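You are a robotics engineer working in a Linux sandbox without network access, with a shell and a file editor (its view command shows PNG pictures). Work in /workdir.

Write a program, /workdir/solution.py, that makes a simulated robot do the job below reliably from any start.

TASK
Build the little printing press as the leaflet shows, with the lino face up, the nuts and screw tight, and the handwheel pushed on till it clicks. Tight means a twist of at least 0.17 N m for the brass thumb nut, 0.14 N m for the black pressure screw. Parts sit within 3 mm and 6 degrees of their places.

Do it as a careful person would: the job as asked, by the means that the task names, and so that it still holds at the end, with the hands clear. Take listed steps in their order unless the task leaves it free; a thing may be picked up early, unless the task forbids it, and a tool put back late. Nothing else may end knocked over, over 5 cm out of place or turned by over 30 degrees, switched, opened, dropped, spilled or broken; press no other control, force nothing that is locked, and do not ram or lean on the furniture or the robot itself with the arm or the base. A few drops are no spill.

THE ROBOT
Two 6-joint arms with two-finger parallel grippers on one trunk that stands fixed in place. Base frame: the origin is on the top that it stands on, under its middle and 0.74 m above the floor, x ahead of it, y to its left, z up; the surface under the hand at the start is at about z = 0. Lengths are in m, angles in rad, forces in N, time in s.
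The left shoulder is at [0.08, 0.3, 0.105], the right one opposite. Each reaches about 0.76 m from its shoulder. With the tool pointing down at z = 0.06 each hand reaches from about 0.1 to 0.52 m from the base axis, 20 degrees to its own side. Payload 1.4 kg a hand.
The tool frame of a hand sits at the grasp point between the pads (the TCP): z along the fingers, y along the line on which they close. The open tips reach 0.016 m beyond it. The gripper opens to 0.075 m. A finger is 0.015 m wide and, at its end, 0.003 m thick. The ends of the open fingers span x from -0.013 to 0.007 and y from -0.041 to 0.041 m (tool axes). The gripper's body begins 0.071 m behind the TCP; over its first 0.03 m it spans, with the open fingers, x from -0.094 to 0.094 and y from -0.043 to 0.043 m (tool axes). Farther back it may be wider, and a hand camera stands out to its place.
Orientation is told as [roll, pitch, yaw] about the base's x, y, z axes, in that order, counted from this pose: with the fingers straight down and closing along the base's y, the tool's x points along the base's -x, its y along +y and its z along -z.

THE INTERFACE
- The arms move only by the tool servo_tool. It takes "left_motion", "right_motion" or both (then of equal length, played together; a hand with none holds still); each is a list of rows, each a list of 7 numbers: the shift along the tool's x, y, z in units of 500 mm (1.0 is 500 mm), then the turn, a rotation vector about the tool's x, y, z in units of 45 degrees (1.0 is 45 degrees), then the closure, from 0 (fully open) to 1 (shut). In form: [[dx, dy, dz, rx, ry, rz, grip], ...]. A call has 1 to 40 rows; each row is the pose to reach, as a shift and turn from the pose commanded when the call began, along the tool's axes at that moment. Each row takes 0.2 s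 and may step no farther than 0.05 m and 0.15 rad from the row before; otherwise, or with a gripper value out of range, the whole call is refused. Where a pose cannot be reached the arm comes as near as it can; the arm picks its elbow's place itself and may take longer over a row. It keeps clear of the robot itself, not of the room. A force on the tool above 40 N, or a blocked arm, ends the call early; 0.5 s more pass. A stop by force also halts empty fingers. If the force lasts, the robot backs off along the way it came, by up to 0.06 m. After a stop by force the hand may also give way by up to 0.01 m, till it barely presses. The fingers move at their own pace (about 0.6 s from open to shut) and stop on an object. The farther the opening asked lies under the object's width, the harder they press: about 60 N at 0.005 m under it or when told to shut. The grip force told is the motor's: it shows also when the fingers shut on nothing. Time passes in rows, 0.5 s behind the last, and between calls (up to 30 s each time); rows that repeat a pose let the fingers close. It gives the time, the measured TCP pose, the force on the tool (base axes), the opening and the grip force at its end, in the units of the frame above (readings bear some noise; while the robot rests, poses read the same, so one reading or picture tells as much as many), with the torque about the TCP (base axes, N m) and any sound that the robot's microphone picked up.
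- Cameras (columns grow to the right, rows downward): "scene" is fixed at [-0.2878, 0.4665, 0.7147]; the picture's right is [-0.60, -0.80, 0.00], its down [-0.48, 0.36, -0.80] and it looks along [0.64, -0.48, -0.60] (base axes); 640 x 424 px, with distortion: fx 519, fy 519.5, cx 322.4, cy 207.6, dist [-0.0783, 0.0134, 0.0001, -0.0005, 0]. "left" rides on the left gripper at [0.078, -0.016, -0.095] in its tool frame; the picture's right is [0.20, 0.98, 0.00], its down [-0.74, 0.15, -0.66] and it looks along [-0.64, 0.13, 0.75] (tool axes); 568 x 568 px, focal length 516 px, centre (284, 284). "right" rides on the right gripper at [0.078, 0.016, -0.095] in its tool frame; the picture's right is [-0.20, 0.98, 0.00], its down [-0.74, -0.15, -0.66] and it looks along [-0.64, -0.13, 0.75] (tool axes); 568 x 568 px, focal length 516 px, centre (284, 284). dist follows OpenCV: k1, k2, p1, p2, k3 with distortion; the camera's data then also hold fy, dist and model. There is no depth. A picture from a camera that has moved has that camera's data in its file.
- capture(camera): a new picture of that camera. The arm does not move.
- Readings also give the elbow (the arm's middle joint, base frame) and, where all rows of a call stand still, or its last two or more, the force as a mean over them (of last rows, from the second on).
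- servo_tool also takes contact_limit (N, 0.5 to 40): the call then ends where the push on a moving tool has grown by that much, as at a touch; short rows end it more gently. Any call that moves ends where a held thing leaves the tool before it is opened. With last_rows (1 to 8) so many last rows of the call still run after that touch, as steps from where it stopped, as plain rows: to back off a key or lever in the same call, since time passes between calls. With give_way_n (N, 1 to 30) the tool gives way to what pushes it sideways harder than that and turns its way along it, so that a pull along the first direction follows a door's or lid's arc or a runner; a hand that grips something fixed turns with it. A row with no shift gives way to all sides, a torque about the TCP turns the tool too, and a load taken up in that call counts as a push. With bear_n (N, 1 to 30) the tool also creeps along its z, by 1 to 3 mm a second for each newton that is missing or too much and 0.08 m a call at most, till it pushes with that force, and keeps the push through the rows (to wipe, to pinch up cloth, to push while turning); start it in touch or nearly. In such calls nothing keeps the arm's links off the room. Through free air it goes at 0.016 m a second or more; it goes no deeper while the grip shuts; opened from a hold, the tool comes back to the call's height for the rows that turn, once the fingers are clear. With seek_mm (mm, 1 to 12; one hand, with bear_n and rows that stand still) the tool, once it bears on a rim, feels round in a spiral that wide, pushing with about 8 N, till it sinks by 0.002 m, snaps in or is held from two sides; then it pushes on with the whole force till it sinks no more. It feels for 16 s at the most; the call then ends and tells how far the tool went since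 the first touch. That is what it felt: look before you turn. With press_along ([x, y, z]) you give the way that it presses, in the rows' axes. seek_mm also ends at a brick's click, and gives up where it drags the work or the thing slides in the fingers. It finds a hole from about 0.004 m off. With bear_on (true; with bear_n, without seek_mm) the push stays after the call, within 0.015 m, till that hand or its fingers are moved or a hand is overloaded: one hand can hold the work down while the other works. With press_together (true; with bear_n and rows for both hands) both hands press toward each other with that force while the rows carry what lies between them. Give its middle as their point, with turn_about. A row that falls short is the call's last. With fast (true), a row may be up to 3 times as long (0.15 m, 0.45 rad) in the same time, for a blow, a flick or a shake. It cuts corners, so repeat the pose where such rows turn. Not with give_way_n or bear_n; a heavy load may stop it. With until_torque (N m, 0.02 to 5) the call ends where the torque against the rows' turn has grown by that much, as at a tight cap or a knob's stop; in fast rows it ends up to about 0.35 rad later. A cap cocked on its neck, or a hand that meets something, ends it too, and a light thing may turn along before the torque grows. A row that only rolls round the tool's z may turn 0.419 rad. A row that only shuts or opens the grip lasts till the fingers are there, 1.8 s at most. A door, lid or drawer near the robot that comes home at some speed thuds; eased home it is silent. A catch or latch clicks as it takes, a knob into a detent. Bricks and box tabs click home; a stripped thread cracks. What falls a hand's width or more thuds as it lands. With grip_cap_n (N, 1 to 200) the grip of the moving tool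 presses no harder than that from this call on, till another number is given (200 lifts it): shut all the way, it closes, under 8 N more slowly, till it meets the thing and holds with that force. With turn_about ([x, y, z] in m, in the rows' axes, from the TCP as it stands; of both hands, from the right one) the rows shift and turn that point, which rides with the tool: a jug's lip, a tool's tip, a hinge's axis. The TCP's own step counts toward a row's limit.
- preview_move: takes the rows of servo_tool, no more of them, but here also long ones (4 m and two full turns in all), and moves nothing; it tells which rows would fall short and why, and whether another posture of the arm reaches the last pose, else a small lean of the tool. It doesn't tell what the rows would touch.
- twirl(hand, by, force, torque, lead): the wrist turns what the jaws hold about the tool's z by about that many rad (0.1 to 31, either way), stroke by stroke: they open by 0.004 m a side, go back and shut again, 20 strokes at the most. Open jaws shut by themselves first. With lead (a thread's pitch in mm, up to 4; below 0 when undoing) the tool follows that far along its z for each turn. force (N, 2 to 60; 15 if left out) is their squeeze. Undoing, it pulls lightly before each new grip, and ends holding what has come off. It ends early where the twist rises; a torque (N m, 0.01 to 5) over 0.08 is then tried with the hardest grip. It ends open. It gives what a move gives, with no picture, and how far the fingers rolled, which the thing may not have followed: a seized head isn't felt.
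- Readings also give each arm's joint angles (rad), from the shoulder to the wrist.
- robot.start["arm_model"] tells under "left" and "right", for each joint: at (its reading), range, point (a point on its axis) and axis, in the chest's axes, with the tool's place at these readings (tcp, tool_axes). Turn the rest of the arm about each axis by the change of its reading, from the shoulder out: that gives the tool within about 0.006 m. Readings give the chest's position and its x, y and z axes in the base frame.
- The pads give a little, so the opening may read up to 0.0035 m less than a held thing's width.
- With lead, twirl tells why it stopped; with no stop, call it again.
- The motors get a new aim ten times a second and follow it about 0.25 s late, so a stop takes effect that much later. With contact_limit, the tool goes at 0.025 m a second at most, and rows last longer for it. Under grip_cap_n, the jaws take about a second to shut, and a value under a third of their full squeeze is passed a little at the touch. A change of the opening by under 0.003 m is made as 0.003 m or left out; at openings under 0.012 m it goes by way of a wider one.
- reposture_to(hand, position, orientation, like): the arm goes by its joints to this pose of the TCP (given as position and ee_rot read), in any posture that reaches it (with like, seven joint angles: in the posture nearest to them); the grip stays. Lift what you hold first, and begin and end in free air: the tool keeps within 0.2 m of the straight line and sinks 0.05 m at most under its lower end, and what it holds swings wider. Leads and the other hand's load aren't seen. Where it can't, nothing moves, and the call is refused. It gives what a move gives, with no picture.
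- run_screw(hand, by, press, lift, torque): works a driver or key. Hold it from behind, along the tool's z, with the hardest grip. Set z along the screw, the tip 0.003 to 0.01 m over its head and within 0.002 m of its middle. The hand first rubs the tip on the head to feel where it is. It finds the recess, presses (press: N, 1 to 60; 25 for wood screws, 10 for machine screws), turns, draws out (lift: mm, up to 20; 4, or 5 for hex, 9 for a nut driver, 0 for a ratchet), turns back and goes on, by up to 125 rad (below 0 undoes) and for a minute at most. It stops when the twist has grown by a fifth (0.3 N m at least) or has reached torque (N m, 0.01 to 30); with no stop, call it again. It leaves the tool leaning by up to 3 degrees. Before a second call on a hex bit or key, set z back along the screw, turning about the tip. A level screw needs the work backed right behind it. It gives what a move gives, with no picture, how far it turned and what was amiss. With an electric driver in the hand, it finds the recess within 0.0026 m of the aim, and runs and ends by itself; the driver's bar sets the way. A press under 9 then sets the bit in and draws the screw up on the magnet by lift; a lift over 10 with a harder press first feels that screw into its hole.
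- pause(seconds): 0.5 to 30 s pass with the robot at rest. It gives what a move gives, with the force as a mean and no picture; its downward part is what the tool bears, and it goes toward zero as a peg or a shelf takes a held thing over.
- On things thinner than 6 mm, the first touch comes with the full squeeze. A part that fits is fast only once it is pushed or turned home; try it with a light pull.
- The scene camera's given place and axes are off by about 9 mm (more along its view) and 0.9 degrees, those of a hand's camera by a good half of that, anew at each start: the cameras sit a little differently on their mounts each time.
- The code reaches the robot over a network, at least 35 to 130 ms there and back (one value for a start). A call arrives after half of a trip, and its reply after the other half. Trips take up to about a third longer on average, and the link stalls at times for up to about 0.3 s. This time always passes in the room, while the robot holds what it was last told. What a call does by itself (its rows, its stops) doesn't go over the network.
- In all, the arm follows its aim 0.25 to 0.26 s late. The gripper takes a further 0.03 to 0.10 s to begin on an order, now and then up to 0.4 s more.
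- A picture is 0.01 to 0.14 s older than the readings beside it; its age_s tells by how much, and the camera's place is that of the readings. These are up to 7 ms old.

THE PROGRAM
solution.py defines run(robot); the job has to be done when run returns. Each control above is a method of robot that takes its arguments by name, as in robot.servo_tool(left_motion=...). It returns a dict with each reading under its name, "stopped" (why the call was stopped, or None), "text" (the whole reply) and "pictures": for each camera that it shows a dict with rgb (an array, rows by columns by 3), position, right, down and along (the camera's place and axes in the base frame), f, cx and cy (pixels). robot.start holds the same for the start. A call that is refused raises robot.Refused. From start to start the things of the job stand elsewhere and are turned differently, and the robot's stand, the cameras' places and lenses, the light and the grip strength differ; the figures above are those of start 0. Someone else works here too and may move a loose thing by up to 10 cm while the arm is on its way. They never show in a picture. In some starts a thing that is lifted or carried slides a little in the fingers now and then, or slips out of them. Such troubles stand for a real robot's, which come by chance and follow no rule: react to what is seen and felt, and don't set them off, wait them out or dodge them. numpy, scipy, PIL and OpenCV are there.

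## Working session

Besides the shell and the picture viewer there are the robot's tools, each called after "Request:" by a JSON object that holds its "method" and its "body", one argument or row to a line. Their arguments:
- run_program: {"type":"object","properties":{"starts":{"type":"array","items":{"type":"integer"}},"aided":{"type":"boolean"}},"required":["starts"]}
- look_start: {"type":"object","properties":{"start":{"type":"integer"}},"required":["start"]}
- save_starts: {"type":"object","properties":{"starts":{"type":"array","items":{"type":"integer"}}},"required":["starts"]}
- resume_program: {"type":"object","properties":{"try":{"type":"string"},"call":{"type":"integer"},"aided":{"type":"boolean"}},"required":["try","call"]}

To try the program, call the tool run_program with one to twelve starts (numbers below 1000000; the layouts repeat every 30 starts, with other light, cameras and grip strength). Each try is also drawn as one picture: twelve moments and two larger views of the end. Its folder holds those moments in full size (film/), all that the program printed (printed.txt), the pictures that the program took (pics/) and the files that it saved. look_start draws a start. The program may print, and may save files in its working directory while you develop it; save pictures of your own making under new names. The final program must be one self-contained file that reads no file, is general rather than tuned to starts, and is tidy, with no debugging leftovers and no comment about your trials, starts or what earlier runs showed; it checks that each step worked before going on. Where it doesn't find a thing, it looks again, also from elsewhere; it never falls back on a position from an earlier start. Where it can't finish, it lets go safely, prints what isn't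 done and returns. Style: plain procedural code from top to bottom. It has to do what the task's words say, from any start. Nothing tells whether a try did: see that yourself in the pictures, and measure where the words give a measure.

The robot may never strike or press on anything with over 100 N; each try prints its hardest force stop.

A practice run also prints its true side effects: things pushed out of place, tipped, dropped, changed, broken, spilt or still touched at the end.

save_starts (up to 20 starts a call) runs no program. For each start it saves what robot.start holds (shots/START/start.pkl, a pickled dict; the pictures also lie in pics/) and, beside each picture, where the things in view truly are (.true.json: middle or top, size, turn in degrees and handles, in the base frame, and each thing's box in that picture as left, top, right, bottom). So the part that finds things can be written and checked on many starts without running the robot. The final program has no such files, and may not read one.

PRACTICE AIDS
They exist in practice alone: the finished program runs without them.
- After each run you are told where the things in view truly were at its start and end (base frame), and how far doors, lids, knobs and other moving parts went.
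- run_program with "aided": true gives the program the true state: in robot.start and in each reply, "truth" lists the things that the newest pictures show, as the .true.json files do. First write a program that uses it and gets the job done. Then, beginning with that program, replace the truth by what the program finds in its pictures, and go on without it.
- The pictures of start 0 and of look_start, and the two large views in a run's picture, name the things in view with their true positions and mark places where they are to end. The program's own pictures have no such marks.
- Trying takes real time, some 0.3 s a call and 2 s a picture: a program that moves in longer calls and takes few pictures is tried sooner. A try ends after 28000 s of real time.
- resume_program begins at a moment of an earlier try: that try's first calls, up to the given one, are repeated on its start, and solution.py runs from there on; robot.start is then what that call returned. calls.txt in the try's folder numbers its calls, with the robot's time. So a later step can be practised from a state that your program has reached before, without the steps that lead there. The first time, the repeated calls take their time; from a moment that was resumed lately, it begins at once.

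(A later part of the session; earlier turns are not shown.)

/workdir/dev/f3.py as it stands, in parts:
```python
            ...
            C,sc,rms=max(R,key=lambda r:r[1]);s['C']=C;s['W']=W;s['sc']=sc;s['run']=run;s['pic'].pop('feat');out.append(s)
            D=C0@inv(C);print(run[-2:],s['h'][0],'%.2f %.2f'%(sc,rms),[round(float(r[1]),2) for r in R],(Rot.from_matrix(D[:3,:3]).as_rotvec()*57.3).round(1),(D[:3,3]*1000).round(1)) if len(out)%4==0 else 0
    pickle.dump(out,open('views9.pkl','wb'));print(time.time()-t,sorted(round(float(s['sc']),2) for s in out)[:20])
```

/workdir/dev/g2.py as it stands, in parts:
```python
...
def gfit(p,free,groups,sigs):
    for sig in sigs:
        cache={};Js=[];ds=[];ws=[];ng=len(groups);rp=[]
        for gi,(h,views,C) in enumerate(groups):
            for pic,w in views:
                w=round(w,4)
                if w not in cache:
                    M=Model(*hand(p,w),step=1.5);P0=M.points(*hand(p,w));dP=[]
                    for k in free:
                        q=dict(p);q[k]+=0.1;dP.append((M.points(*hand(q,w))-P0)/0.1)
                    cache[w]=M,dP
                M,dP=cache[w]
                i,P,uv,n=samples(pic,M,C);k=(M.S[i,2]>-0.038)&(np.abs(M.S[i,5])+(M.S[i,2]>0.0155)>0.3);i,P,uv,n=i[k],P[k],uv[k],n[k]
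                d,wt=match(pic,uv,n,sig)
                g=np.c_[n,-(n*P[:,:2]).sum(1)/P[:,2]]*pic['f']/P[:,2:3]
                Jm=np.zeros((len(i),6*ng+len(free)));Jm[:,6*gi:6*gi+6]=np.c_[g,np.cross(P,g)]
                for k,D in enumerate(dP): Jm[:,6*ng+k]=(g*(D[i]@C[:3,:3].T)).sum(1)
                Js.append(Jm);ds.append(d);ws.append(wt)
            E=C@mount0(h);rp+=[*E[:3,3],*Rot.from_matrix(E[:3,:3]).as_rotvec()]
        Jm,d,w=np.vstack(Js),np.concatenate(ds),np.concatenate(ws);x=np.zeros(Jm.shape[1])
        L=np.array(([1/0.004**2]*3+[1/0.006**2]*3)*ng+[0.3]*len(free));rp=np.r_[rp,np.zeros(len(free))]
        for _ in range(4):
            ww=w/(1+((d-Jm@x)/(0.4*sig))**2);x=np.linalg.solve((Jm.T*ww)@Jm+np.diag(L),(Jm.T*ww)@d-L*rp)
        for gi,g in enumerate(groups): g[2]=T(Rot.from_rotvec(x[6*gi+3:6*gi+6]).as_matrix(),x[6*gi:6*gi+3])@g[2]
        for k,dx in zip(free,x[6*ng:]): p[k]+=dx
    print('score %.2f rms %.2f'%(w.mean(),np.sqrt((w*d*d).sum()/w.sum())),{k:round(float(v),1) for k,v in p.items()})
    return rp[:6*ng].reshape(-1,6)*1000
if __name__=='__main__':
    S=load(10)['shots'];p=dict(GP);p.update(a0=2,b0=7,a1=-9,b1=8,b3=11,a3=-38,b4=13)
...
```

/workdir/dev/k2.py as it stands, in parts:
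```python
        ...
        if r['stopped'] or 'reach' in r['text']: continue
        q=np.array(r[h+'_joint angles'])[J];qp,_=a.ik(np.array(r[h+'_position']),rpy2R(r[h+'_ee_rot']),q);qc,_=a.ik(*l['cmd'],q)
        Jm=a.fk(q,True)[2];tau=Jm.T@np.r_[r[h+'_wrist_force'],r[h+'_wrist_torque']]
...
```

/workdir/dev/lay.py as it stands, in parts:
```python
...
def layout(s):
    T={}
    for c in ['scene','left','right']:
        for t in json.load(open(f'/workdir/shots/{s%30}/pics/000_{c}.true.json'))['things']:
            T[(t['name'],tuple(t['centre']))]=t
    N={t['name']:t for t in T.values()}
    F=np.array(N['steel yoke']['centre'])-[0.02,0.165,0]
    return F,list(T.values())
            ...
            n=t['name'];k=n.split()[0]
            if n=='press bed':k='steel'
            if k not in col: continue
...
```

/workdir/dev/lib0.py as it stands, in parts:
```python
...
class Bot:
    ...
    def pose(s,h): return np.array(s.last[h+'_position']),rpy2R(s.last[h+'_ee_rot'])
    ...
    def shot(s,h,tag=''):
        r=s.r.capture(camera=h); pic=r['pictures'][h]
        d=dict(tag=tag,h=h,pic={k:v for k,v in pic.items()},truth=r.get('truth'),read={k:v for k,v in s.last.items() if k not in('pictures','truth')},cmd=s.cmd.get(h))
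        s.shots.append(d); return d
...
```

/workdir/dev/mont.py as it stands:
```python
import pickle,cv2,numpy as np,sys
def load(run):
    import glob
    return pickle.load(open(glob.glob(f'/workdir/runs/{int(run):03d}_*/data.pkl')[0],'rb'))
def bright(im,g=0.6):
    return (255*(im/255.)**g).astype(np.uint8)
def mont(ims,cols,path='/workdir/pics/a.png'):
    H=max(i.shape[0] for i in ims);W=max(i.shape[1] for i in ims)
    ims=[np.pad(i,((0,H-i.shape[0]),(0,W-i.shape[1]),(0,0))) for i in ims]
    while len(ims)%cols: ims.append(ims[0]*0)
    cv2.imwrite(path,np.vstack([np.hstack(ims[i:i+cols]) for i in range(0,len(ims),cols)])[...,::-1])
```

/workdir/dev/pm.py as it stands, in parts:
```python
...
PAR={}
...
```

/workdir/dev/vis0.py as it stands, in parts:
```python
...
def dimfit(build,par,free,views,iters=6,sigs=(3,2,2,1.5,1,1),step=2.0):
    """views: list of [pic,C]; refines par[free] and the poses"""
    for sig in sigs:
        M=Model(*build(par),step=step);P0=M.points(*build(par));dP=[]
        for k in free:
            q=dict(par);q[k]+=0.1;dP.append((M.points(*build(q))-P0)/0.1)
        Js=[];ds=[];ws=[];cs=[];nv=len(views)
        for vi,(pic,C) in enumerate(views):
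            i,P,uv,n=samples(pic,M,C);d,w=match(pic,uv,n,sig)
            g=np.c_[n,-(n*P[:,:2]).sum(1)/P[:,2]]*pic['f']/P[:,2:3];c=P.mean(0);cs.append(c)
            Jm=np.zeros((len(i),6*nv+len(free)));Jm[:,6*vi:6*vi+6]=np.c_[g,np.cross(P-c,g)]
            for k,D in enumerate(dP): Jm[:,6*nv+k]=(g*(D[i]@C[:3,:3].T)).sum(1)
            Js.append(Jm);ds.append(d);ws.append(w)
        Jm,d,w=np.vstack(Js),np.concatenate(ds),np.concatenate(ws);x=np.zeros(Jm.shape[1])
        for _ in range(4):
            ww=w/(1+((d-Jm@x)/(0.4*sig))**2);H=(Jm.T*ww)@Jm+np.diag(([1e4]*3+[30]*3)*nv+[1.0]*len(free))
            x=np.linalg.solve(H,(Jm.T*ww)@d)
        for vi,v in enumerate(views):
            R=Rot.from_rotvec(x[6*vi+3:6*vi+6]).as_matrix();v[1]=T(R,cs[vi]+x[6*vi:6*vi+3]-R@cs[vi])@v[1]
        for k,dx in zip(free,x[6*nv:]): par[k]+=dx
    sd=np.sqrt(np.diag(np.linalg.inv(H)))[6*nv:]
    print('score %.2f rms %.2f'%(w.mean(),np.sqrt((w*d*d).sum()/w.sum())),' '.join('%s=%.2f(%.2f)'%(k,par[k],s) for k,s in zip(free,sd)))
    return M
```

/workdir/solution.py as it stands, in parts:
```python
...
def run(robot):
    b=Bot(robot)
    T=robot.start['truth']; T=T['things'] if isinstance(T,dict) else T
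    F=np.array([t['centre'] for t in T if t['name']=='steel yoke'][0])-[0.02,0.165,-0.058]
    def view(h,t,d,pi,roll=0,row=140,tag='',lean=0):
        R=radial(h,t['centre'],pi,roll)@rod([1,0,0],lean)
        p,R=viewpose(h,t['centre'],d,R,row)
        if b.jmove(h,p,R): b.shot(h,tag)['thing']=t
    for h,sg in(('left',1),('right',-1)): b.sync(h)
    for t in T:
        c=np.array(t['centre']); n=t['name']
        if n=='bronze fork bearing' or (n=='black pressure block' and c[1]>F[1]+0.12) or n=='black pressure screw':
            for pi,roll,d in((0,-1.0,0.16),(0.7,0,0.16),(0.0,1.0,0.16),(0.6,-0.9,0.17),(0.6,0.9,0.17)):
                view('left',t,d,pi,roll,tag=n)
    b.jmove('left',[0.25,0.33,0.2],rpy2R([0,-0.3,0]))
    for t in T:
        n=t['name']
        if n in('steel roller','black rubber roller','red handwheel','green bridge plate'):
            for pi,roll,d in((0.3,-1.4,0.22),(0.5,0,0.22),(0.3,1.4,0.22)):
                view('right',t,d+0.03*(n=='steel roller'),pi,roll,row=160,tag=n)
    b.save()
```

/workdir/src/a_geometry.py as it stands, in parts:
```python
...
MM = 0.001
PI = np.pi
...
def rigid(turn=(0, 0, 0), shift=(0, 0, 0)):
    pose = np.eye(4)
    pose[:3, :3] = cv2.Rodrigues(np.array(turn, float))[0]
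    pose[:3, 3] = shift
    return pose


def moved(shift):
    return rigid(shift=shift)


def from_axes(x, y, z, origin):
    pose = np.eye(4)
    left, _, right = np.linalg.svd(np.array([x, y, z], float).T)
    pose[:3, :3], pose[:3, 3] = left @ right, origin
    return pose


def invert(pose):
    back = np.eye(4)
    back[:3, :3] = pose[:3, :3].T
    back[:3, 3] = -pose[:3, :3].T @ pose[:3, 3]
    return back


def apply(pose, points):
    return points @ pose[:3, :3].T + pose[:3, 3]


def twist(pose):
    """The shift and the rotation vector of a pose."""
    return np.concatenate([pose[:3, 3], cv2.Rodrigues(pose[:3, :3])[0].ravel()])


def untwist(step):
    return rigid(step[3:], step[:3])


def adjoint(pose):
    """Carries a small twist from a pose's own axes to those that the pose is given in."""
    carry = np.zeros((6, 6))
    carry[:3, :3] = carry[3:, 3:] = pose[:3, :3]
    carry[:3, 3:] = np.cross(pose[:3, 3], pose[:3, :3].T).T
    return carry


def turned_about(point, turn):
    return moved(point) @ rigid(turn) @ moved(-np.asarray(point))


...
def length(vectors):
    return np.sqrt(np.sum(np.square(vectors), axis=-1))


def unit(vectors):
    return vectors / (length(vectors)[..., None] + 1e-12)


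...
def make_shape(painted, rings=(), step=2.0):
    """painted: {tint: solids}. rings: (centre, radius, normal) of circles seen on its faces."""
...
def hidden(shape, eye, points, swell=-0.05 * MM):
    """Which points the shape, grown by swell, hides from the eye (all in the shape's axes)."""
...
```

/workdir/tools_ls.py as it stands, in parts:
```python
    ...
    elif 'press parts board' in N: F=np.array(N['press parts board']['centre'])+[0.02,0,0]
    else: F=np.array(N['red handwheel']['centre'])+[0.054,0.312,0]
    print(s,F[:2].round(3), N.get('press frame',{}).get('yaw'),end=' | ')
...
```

```bash
cd /workdir/src; cat > c_vision.py <<'E'

# ---------------------------------------------------------------- pictures

def make_view(shot, pose):
    """A picture with its camera's pose. The image is scaled so that its grain is about one."""
    rgb = shot["rgb"].astype(np.float32)
    image = np.sqrt(cv2.GaussianBlur(rgb, (0, 0), 0.7) + 4)
    grain = np.median(length(image[:, 2:] - image[:, :-2]))
    return Record(rgb=rgb, image=image / max(grain, 0.05), pose=pose, f=shot["f"], size=np.array(rgb.shape[1::-1]),
                  centre=np.array([shot["cx"], shot["cy"]]) - 0.5, white=np.ones(3), screens=[], maps={})


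def project(view, points):
    """Pixels of points that are given in the camera's axes."""
    return points[..., :2] / np.maximum(points[..., 2:], 1e-3) * view.f + view.centre


def look_up(image, pixels):
    pixels = pixels.astype(np.float32).reshape(len(pixels), -1, 2)
    return cv2.remap(image, pixels[..., 0], pixels[..., 1], cv2.INTER_LINEAR, borderMode=cv2.BORDER_REPLICATE)


def outline(shape, eye):
    """The edge samples that an eye sees on the shape alone."""
    towards = eye - shape.edges[:, :3]
    one, two = (np.sum(towards * shape.edges[:, k:k + 3], axis=1) > 0 for k in (6, 9))
    edges = shape.edges[(one ^ two) | (one & two & shape.sharp)]
    return edges[~hidden(shape, eye, edges[:, :3])]


def facing_skin(shape, eye):
    index = np.nonzero(np.sum(unit(eye - shape.skin[:, :3]) * shape.skin[:, 3:], axis=1) > 0.15)[0]
    return index[~hidden(shape, eye, shape.skin[index, :3])]


def in_sight(view, thing, points, screens):
    """Which points of a thing lie in the picture and behind none of the screens."""
    world = apply(thing.pose, points)
    local = apply(invert(view.pose), world)
    pixels = project(view, local)
    clear = (pixels > 4).all(1) & (pixels < view.size - 5).all(1) & (local[:, 2] > 0.02)
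    eye = view.pose[:3, 3]
    for screen in screens:
        if screen is thing or not clear.any():
            continue
        middle, rays = apply(screen.pose, screen.shape.centre) - eye, unit(world - eye)
        near = clear & (length(np.cross(middle, rays)) < screen.shape.radius + MM)
        if near.any():
            back = invert(screen.pose)
            clear[near] = ~hidden(screen.shape, apply(back, eye), apply(back, world[near]), screen.swell)
    return clear


def screens_of(view, things):
    """What may hide something in a view: the given things, and the hands as they stood then."""
    return list(things) + [Record(shape=shape, pose=view.pose @ pose, swell=swell) for shape, pose, swell in view.screens]


def edge_pixels(view, relative, edges):
    """Camera points, pixels and image normals of edge samples."""
    points = apply(relative, edges[:, :3])
    pixels = project(view, points)
    along = unit(project(view, points + 0.1 * MM * edges[:, 3:6] @ relative[:3, :3].T) - pixels)
    return points, pixels, along[:, ::-1] * [1, -1]


def seen_edges(view, thing, things):
    edges = outline(thing.shape, apply(invert(thing.pose), view.pose[:3, 3]))
    return edges[in_sight(view, thing, edges[:, :3], screens_of(view, things))]


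def match_edges(view, pixels, normals, width):
    """For each sample: the offset to the likeliest edge across it, and how good that edge is."""
    reach = int(max(3, 2.5 * width))
    offsets = np.arange(-reach - 1, reach + 1.01, 0.5)
    line = pixels[:, None] + offsets[:, None] * normals[:, None]
    aside = normals[:, None, ::-1] * [1, -1]
    strands = [look_up(view.image, line + k * aside) for k in (-2, 0, 2)]
    profile = sum(strands) / 3
    across = length(profile[:, 3:-1] - profile[:, 1:-3])
    along = length((strands[2] - strands[0])[:, 2:-2]) / 4
    offsets = offsets[2:-2]
    peak = np.zeros_like(across)
    peak[:, 1:-1] = (across[:, 1:-1] > across[:, :-2]) & (across[:, 1:-1] >= across[:, 2:])
    worth = peak * across ** 2 / (across ** 2 + 2 + 2 * along ** 2) * np.exp(-0.5 * (offsets / width) ** 2)
    best, rows = worth.argmax(1).clip(1, len(offsets) - 2), np.arange(len(pixels))
    a, b, c = (across[rows, best + k] for k in (-1, 0, 1))
    return offsets[best] + 0.25 * np.clip((a - c) / np.minimum(a - 2 * b + c, -1e-6), -2, 2), worth[rows, best]


def tie(first, on_first, second, on_second, spread):
    """A belief that two places coincide, within spread (mm and degrees, in their own axes)."""
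    return first, on_first, second, on_second, 1 / (np.array(spread) * np.repeat([MM, PI / 180], 3))


def adjust(free, sights, ties, things, widths):
    """Moves the free views and things till the edges of all sights (view, thing) lie on the pictures' edges.

    Gives the covariance of the first of them, in its own axes."""
    place = {id(item): slice(6 * k, 6 * k + 6) for k, item in enumerate(free)}

    def spread_out(*parts):
        rows = np.zeros((len(parts[0][1]), 6 * len(free)))
        for item, columns in parts:
            if id(item) in place:
                rows[:, place[id(item)]] += columns
        return rows

    for round_, width in enumerate(widths):
        if round_ % 2 == 0:
            samples = [seen_edges(view, thing, things) for view, thing in sights]
        slopes, misses, worths = [np.zeros((0, 6 * len(free)))], [[]], [[]]
        for (view, thing), edges in zip(sights, samples):
            if len(edges) < 6:
                continue
            relative = invert(view.pose) @ thing.pose
            points, pixels, normals = edge_pixels(view, relative, edges)
            miss, worth = match_edges(view, pixels, normals, width)
            pull = np.c_[normals, -np.sum(normals * points[:, :2], axis=1) / points[:, 2]] * view.f / points[:, 2:]
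            own = pull @ relative[:3, :3]
            slopes.append(spread_out((thing, np.c_[own, np.cross(edges[:, :3], own)]),
                                     (view, -np.c_[pull, np.cross(points, pull)])))
            misses.append(miss)
            worths.append(worth / max(1, width / 1.5) ** 2)
        slopes, misses, worths = np.vstack(slopes), np.concatenate(misses), np.concatenate(worths)
        stiffness, drive = np.eye(6 * len(free)) * 1e-3, np.zeros(6 * len(free))
        for first, on_first, second, on_second, weights in ties:
            rows = weights[:, None] * spread_out((first, -adjoint(invert(on_first))), (second, adjoint(invert(on_second))))
            stiffness += rows.T @ rows
            drive -= rows.T @ (weights * twist(invert(first.pose @ on_first) @ second.pose @ on_second))
        step = np.zeros(6 * len(free))
        for _ in range(4):
            weighted = slopes.T * (worths / (1 + ((misses - slopes @ step) / (0.5 * width)) ** 2))
            step = np.linalg.solve(weighted @ slopes + stiffness, weighted @ misses + drive)
        for item in free:
            item.pose = item.pose @ untwist(step[place[id(item)]])
    return np.linalg.inv(weighted @ slopes + stiffness)[:6, :6]

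E
cd ../dev; cat > dv.py <<'E'
# dev helpers
import sys,pickle,glob,time; sys.path.insert(0,'/workdir/dev')
import numpy as np, cv2
from mont import mont,bright,load
np.set_printoptions(linewidth=200,suppress=True,precision=3)
def build(*names):
    src=''.join(open(f).read() for f in sorted(glob.glob('/workdir/src/*.py')) if not names or f.split('/')[-1][0] in names)
    open('/tmp/built.py','w').write(src); g={'__name__':'built'}; exec(compile(src,'/tmp/built.py','exec'),g); return g
def overlay(g,view,things,scale=2,crop=None,gam=0.6,pad=14,size=None,occl=None):
    im=(255*(view.rgb/255.)**gam).astype(np.uint8)
    U=[g['edge_pixels'](view,g['invert'](view.pose)@t.pose,g['seen_edges'](view,t,things if occl is None else occl))[1] for t in things]
    if crop is None:
        u=U[0] if len(U[0]) else np.array([[0,0],[568,568]]);c=(u.min(0)+u.max(0))/2;r=min(284,(u.max(0)-u.min(0)).max()/2+pad);c=c.clip(r,568-r)
        crop=[int(c[0]-r),int(c[1]-r),int(c[0]+r),int(c[1]+r)]
    if size: scale=size/(crop[2]-crop[0])
    im=cv2.resize(im[crop[1]:crop[3],crop[0]:crop[2]],None,fx=scale,fy=scale,interpolation=cv2.INTER_CUBIC if scale>1 else cv2.INTER_AREA)
    for k,uv in enumerate(U):
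        for u in uv: cv2.circle(im,tuple((((u-crop[:2]+0.5)*scale-0.5)*16).astype(int)),12,[(255,0,255),(0,255,255),(255,255,0),(0,80,255)][k%4],-1,cv2.LINE_AA,4)
    return np.ascontiguousarray(im[::-1,::-1])
E
cat > p1.py <<'E'
# seed parts from truth by brute-force oriented search, store poses
from dv import *
import pm
g=build('a','c');globals().update(g)
NAMES={'bronze fork bearing':'bearing','black pressure block':'block','steel roller':'steel','black rubber roller':'rubber','press bed':'bed','lino block':'lino','steel yoke':'yoke','green bridge plate':'bridge','brass thumb nut':'nut','black pressure screw':'screw','red handwheel':'wheel'}
def truth_rot(k,t):
    y=np.radians(t['yaw']);Rz=lambda a:rigid(Z*a)
    if k in('bearing','block'): return [Rz(y+PI/2)] if t['tilt']<45 else [Rz(y+a)@rigid(X*PI/2) for a in np.arange(4)*PI/2]
    if k in('steel','rubber','wheel'): return [Rz(y+PI)]
    if k in('bed','lino'): return [Rz(y+PI/2)]
    if k in('yoke',): return [Rz(y+PI/2)]
    if k=='bridge': return [Rz(y+PI/2)]
    if k=='screw' and t['tilt']>45: return [Rz(y+a)@rigid(X*PI/2) for a in np.arange(4)*PI/2]
    return [Rz(0)]
def rmaps(view):
    s=cv2.resize(view.image,None,fx=.5,fy=.5,interpolation=cv2.INTER_AREA);gx,gy=cv2.Sobel(s,-1,1,0)/8,cv2.Sobel(s,-1,0,1)/8
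    a,b=(gx*gx-gy*gy).sum(2),(2*gx*gy).sum(2);m=np.hypot(a,b)+1e-6;mag=np.sqrt(m);mag=np.maximum(mag-0.8*cv2.blur(mag,(7,7)),0);st=mag**2/(mag**2+0.25)
    return np.array([cv2.GaussianBlur(cv2.dilate(st*np.maximum(0,(a*np.cos(2*t)+b*np.sin(2*t))/m)**2,np.ones((3,3))),(0,0),0.8) for t in np.arange(8)*PI/8]).astype(np.float32)
OUT={}
S={k:make_shape(*getattr(pm,k)(pm.PAR[k]),step=1.5) for k in pm.PAR}
rng=np.random.default_rng(0)
for run,idx in((12,range(25)),(10,range(15,31)),(7,range(6,32))):
    d=load(run)
    for i in idx:
        s=d['shots'][i];p=s['pic'];view=make_view(p,from_axes(p['right'],p['down'],p['along'],p['position']));M=np.pad(rmaps(view),((0,0),(200,200),(200,200)))
        for t in s['truth'] or []:
            k=NAMES.get(t['name']);
            if not k: continue
            c=apply(invert(view.pose),np.array(t['centre']));u=project(view,c)
            if c[2]>(0.3 if k in('steel','rubber','bed','bridge','wheel','nut') else 0.23) or not(60<u[0]<508 and 50<u[1]<270): continue
            sh=S[k];C=[]
            for R in truth_rot(k,t):
                for n in range(40):
                    P=rigid(rng.normal(size=3)*(0.05+np.radians(min(t['tilt']%90,30))*.7)*(n>0),t['centre'])@R@moved(-sh.centre)
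                    rel=moved(c*rng.normal()*0.04*(n>0))@invert(view.pose)@P;e=outline(sh,invert(rel)[:3,3]);e=e[rng.permutation(len(e))[:100]]
                    _,px,nr=edge_pixels(view,rel,e);b=(np.arctan2(nr[:,1],nr[:,0])/PI*8).round().astype(int)%8;px=((px-.5)/2).round().astype(int).clip(-150,430)+200
                    acc=sum(M[bb,y-40:y+41,x-40:x+41] for bb,(x,y) in zip(b,px))/len(e);v,uu=np.unravel_index(acc.argmax(),acc.shape)
                    C.append((acc.max(),turned_about([0,0,0],np.cross(unit(np.r_[u-view.centre,516]),unit(np.r_[u-view.centre+[2*(uu-40),2*(v-40)],516])))@rel))
            C.sort(key=lambda c:-c[0]);best=None
            for sc,rel in C[:4]:
                th=Record(shape=sh,pose=view.pose@rel,swell=0);W=Record(pose=th.pose.copy())
                adjust([th],[(view,th)],[tie(W,np.eye(4),th,np.eye(4),[20,20,20,10,10,10])],[],(4,3,3,2,2,1.5,1,1))
                _,px,nr=edge_pixels(view,invert(view.pose)@th.pose,seen_edges(view,th,[]));w=match_edges(view,px,nr,1)[1].mean()
                if best is None or w>best[0]: best=(w,sc,th.pose)
            print(run,i,k,'%.2f %.2f'%best[:2],end=' | ');OUT.setdefault(k,[]).append((run,i,best[0],best[2]))
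pickle.dump(OUT,open('seed.pkl','wb'))
E
time python p1.py
```

```text
12 0 bearing 0.31 0.50 | 12 1 bearing 0.46 0.56 | 12 2 bearing 0.30 0.49 | 12 3 bearing 0.23 0.40 | 12 4 bearing 0.33 0.61 | 12 5 block 0.81 0.86 | 12 6 block 0.79 0.82 | 12 6 yoke 0.75 0.80 | 12 7 block 0.86 0.91 | 12 7 yoke 0.69 0.64 | 12 8 block 0.81 0.84 | 12 8 yoke 0.77 0.85 | 12 9 block 0.73 0.85 | 12 9 yoke 0.75 0.87 | 12 10 bearing 0.79 0.83 | 12 11 bearing 0.81 0.90 | 12 12 screw 0.70 0.84 | 12 13 screw 0.63 0.76 | 12 14 screw 0.63 0.79 | 12 15 steel 0.25 0.39 | 12 15 rubber 0.61 0.66 | 12 16 rubber 0.64 0.58 | 12 17 rubber 0.67 0.73 | 12 18 rubber 0.69 0.61 | 12 19 bridge 0.82 0.78 | 12 20 bridge 0.83 0.79 | 12 21 bridge 0.80 0.89 | 12 22 nut 0.68 0.93 | 12 22 wheel 0.54 0.75 | 12 23 nut 0.50 0.68 | 12 23 wheel 0.67 0.78 | 12 24 nut 0.64 0.89 | 12 24 nut 0.63 0.93 | 12 24 wheel 0.72 0.86 | 10 15 bed 0.75 0.85 | 10 16 bed 0.67 0.72 | 10 16 screw 0.63 0.75 | 10 17 bed 0.72 0.87 | 10 18 bed 0.71 0.78 | 10 19 lino 0.81 0.76 | 10 20 lino 0.75 0.73 | 10 21 lino 0.71 0.69 | 10 22 lino 0.63 0.67 | 10 23 yoke 0.66 0.79 | 10 24 yoke 0.68 0.80 | 10 25 yoke 0.74 0.80 | 10 26 block 0.73 0.79 | 10 26 yoke 0.60 0.79 | 10 27 screw 0.47 0.71 | 10 28 bed 0.72 0.54 | 10 28 screw 0.57 0.75 | 10 29 bed 0.63 0.81 | 10 29 screw 0.46 0.70 | 10 30 screw 0.56 0.73 | 7 6 bearing 0.75 0.86 | 7 6 block 0.61 0.72 | 7 7 bearing 0.75 0.87 | 7 8 block 0.76 0.78 | 7 9 block 0.75 0.82 | 7 9 screw 0.49 0.60 | 7 10 bearing 0.44 0.66 | 7 11 bearing 0.32 0.48 | 7 11 lino 0.72 0.74 | 7 12 steel 0.26 0.36 | 7 13 steel 0.25 0.45 | 7 13 rubber 0.25 0.47 | 7 16 bearing 0.75 0.66 | 7 17 lino 0.79 0.45 | 7 18 rubber 0.75 0.77 | 7 19 rubber 0.72 0.80 | 7 19 nut 0.63 0.88 | 7 22 bridge 0.72 0.77 | 7 23 bridge 0.80 0.56 | 7 23 nut 0.72 0.90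 | 7 24 nut 0.68 0.93 | 7 24 nut 0.52 0.70 | 7 25 nut 0.66 0.92 | 7 25 nut 0.40 0.57 | 7 25 wheel 0.68 0.82 | 7 26 nut 0.64 0.92 | 7 27 nut 0.66 0.92 | 7 30 nut 0.71 0.93 | 7 30 wheel 0.70 0.80 | 7 31 nut 0.66 0.92 | 7 31 wheel 0.68 0.77 | 
real	0m8.789s
user	0m8.932s
sys	0m0.120s
```

```bash
cd /workdir/dev; sed -i 's/rigid(X\*PI\/2) for a in np.arange(4)\*PI\/2\]$/rigid(X*PI\/2) for a in np.arange(12)*PI\/6]/; s/return \[Rz(y+PI)\]/return [Rz(y+PI),Rz(y+PI+0.15),Rz(y+PI-0.15)]/' p1.py; python p1.py | tr '|' '\n' | grep -E "bearing|steel" | tr '\n' '|'
cat > p2.py <<'E'
from dv import *
import pm
from scipy.spatial import cKDTree
g=build('a','c');globals().update(g)
D={r:load(r) for r in(7,10,12)}
def dimfit(k,free,V,widths=(3,3,2,2,1.5,1.5,1,1,1)):
    par=pm.PAR[k];mk=lambda p:make_shape(*getattr(pm,k)(p),step=1.2)
    for width in widths:
        sh=mk(par);alt=[mk({**par,f:par[f]+0.02}) for f in free];tr=[cKDTree(np.c_[a.edges[:,:3],(a.edges[:,6:9]+a.edges[:,9:12])*0.002]) for a in alt]
        n=len(V);Js=[];ds=[];ws=[]
        for vi,(view,th) in enumerate(V):
            th.shape=sh;e=seen_edges(view,th,[]);rel=invert(view.pose)@th.pose;P,px,nr=edge_pixels(view,rel,e);d,w=match_edges(view,px,nr,width)
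            own=(np.c_[nr,-(nr*P[:,:2]).sum(1)/P[:,2]]*view.f/P[:,2:])@rel[:3,:3];Jm=np.zeros((len(e),6*n+len(free)));Jm[:,6*vi:6*vi+6]=np.c_[own,np.cross(e[:,:3],own)]
            for j,(a,t) in enumerate(zip(alt,tr)):
                dp=a.edges[t.query(np.c_[e[:,:3],(e[:,6:9]+e[:,9:12])*0.002])[1],:3]-e[:,:3];dp-=(dp*e[:,3:6]).sum(1)[:,None]*e[:,3:6];dp[length(dp)>1e-4]=0
                Jm[:,6*n+j]=(own*dp).sum(1)/0.02
            Js.append(Jm);ds.append(d);ws.append(w)
        Jm,d,w=np.vstack(Js),np.concatenate(ds),np.concatenate(ws);x=np.zeros(Jm.shape[1])
        for _ in range(4):
            ww=w/(1+((d-Jm@x)/(0.5*width))**2);H=(Jm.T*ww)@Jm+np.diag(([1e4]*3+[100]*3)*n+[3.0]*len(free));x=np.linalg.solve(H,(Jm.T*ww)@d)
        for vi,(v,th) in enumerate(V): th.pose=th.pose@untwist(x[6*vi:6*vi+6])
        for f,dx in zip(free,x[6*n:]): par[f]+=dx
    sd=np.sqrt(np.diag(np.linalg.inv(H)))[6*n:]
    print(k,len(V),'score %.2f rms %.2f'%(w.mean(),np.sqrt((w*d*d).sum()/w.sum())),' '.join('%s=%.2f(%.2f)'%(f,par[f],s) for f,s in zip(free,sd)))
    for v,th in V: th.shape=mk(par)
def views(k,thr):
    V=[]
    for run,i,sc,P in pickle.load(open('seed.pkl','rb'))[k]:
        if sc<thr: continue
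        p=D[run]['shots'][i]['pic'];V.append((make_view(p,from_axes(p['right'],p['down'],p['along'],p['position'])),Record(pose=P,swell=0)))
    return V
if __name__=='__main__':
  ims=[]
  for k,fix,thr in(('bearing','h xo',.65),('block','xo',.7),('rubber','a',.6),('bed','x',.65),('lino','x',.68),('yoke','ty',.65),('bridge','y',.7),('nut','r rb zb',.6),('screw','h',.55),('wheel','r',.6),('steel','r b',.4)):
    V=views(k,thr)
    if not V: continue
    dimfit(k,[f for f in pm.PAR[k] if f not in fix.split()],V)
    V.sort(key=lambda v:length(v[0].pose[:3,3]-v[1].pose[:3,3]))
    ims+=[overlay(g,v,[t],size=380) for v,t in V[:2]]
  mont(ims,5)
E
python p2.py
```

```text
12 0 bearing 0.73 0.85 | 12 1 bearing 0.79 0.88 | 12 2 bearing 0.73 0.80 | 12 3 bearing 0.76 0.80 | 12 4 bearing 0.76 0.86 | 12 10 bearing 0.79 0.91 | 12 11 bearing 0.81 0.90 | 12 15 steel 0.26 0.42 | 7 6 bearing 0.76 0.89 | 7 7 bearing 0.75 0.85 | 7 10 bearing 0.43 0.59 | 7 11 bearing 0.34 0.47 | 7 12 steel 0.37 0.52 | 7 13 steel 0.41 0.57 | 7 16 bearing 0.75 0.66 |
```

View /workdir/pics/a.png

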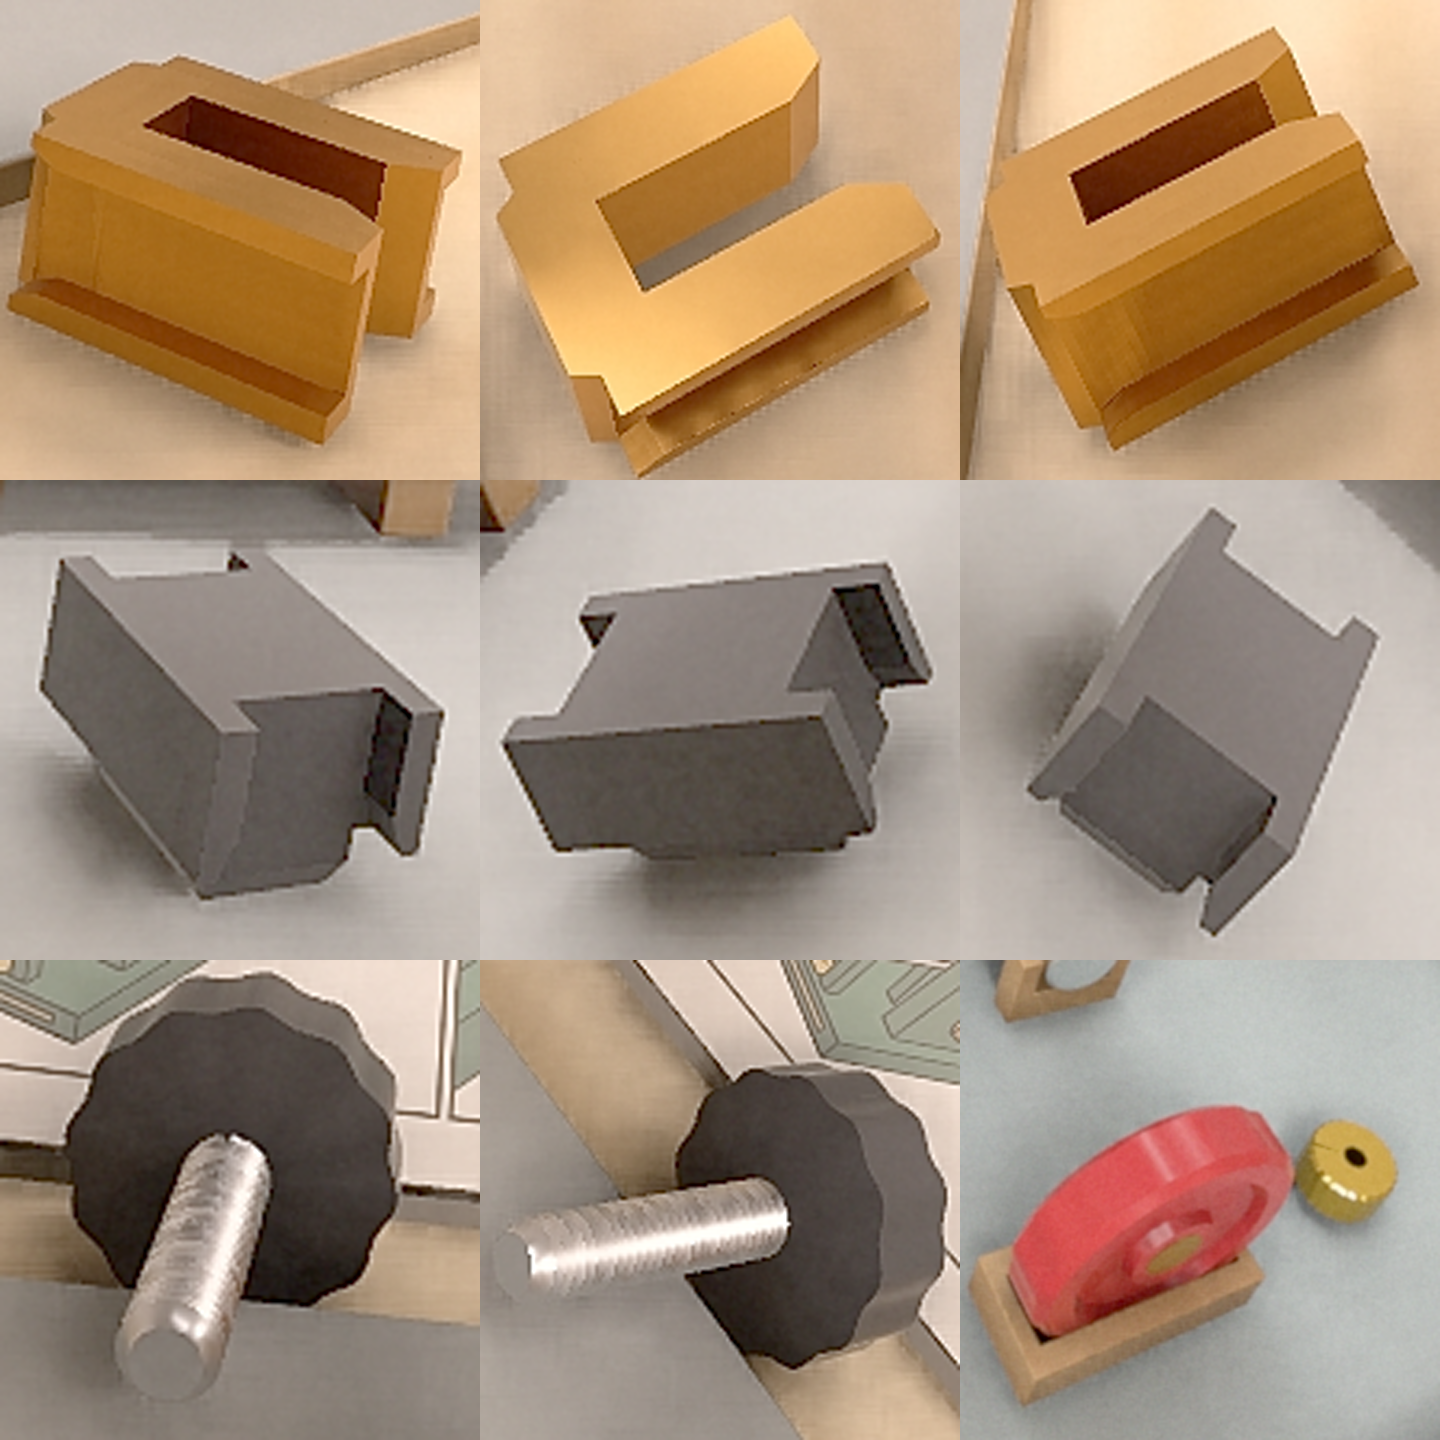

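```bash
cd /workdir/dev; sed -i "s/exec(compile(src,'\/tmp\/built.py','exec'),g); return g/exec(compile(src,'\/tmp\/built.py','exec'),g); del g['__name__'],g['__doc__']; return g/" dv.py; python p2.py
```

```text
bearing 10 score 0.87 rms 0.27 yo=8.98(0.02) xc=10.06(0.02) yi=6.25(0.02) zf=2.49(0.06) zl=5.56(0.13) yl=7.67(0.12) xb=8.56(0.10) yb=8.98(0.05) zc=2.52(0.06) xg=5.23(0.02) zg=9.12(0.05) xm=7.97(0.03) zm=30.96(0.05)
block 8 score 0.85 rms 0.24 yo=9.05(0.03) h=16.31(0.18) xc=10.06(0.03) yi=6.27(0.03) zf=5.27(0.18) zl=8.37(0.21) yl=7.75(0.10) xb=8.26(0.20) yb=4.92(0.17) zc=2.76(0.18)
rubber 6 score 0.72 rms 0.46 r=13.81(0.03) l=34.55(0.04) rs=10.06(0.04)
bed 5 score 0.87 rms 0.30 y=28.72(0.04) h=9.67(0.09) px=27.77(0.04) py=22.15(0.04) f=4.61(0.10)
lino 5 score 0.85 rms 0.25 y=21.77(0.05) h=12.09(0.09) w=10.50(0.58)
yoke 7 score 0.79 rms 0.35 x=13.98(0.05) y=33.94(0.05) h=9.65(0.04) tx=8.90(0.05) tb=8.72(0.27) zb=0.03(0.07)
bridge 5 score 0.88 rms 0.27 x=26.00(0.03) h=9.85(0.06) rb=9.10(0.03) hb=13.94(0.09) ri=3.63(0.07) hx=18.50(0.07) hy=41.00(0.06) rh=3.20(0.04)
nut 11 score 0.75 rms 0.47 h=12.36(0.17) rt=10.79(0.05) zt=11.87(0.25) ri=2.77(0.05)
screw 5 score 0.65 rms 0.54 r=15.07(0.09) z=35.89(0.13) zt=46.39(0.14) rt=13.75(0.16) rs=3.99(0.03) rc=2.66(0.07) zc=1.58(0.16)
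wheel 5 score 0.72 rms 0.44 t=13.86(0.05) rc=25.89(0.04) c=1.90(0.03) ri=4.86(0.06) r1=20.40(0.14) r2=9.15(0.24) r3=9.01(0.21)
steel 1 score 0.47 rms 0.69 l=30.99(0.19) rc=12.32(0.42) lc=0.82(0.14) rs=4.56(0.09) a=47.00(0.58) bc=1.02(0.47) rb=3.06(0.53)
```

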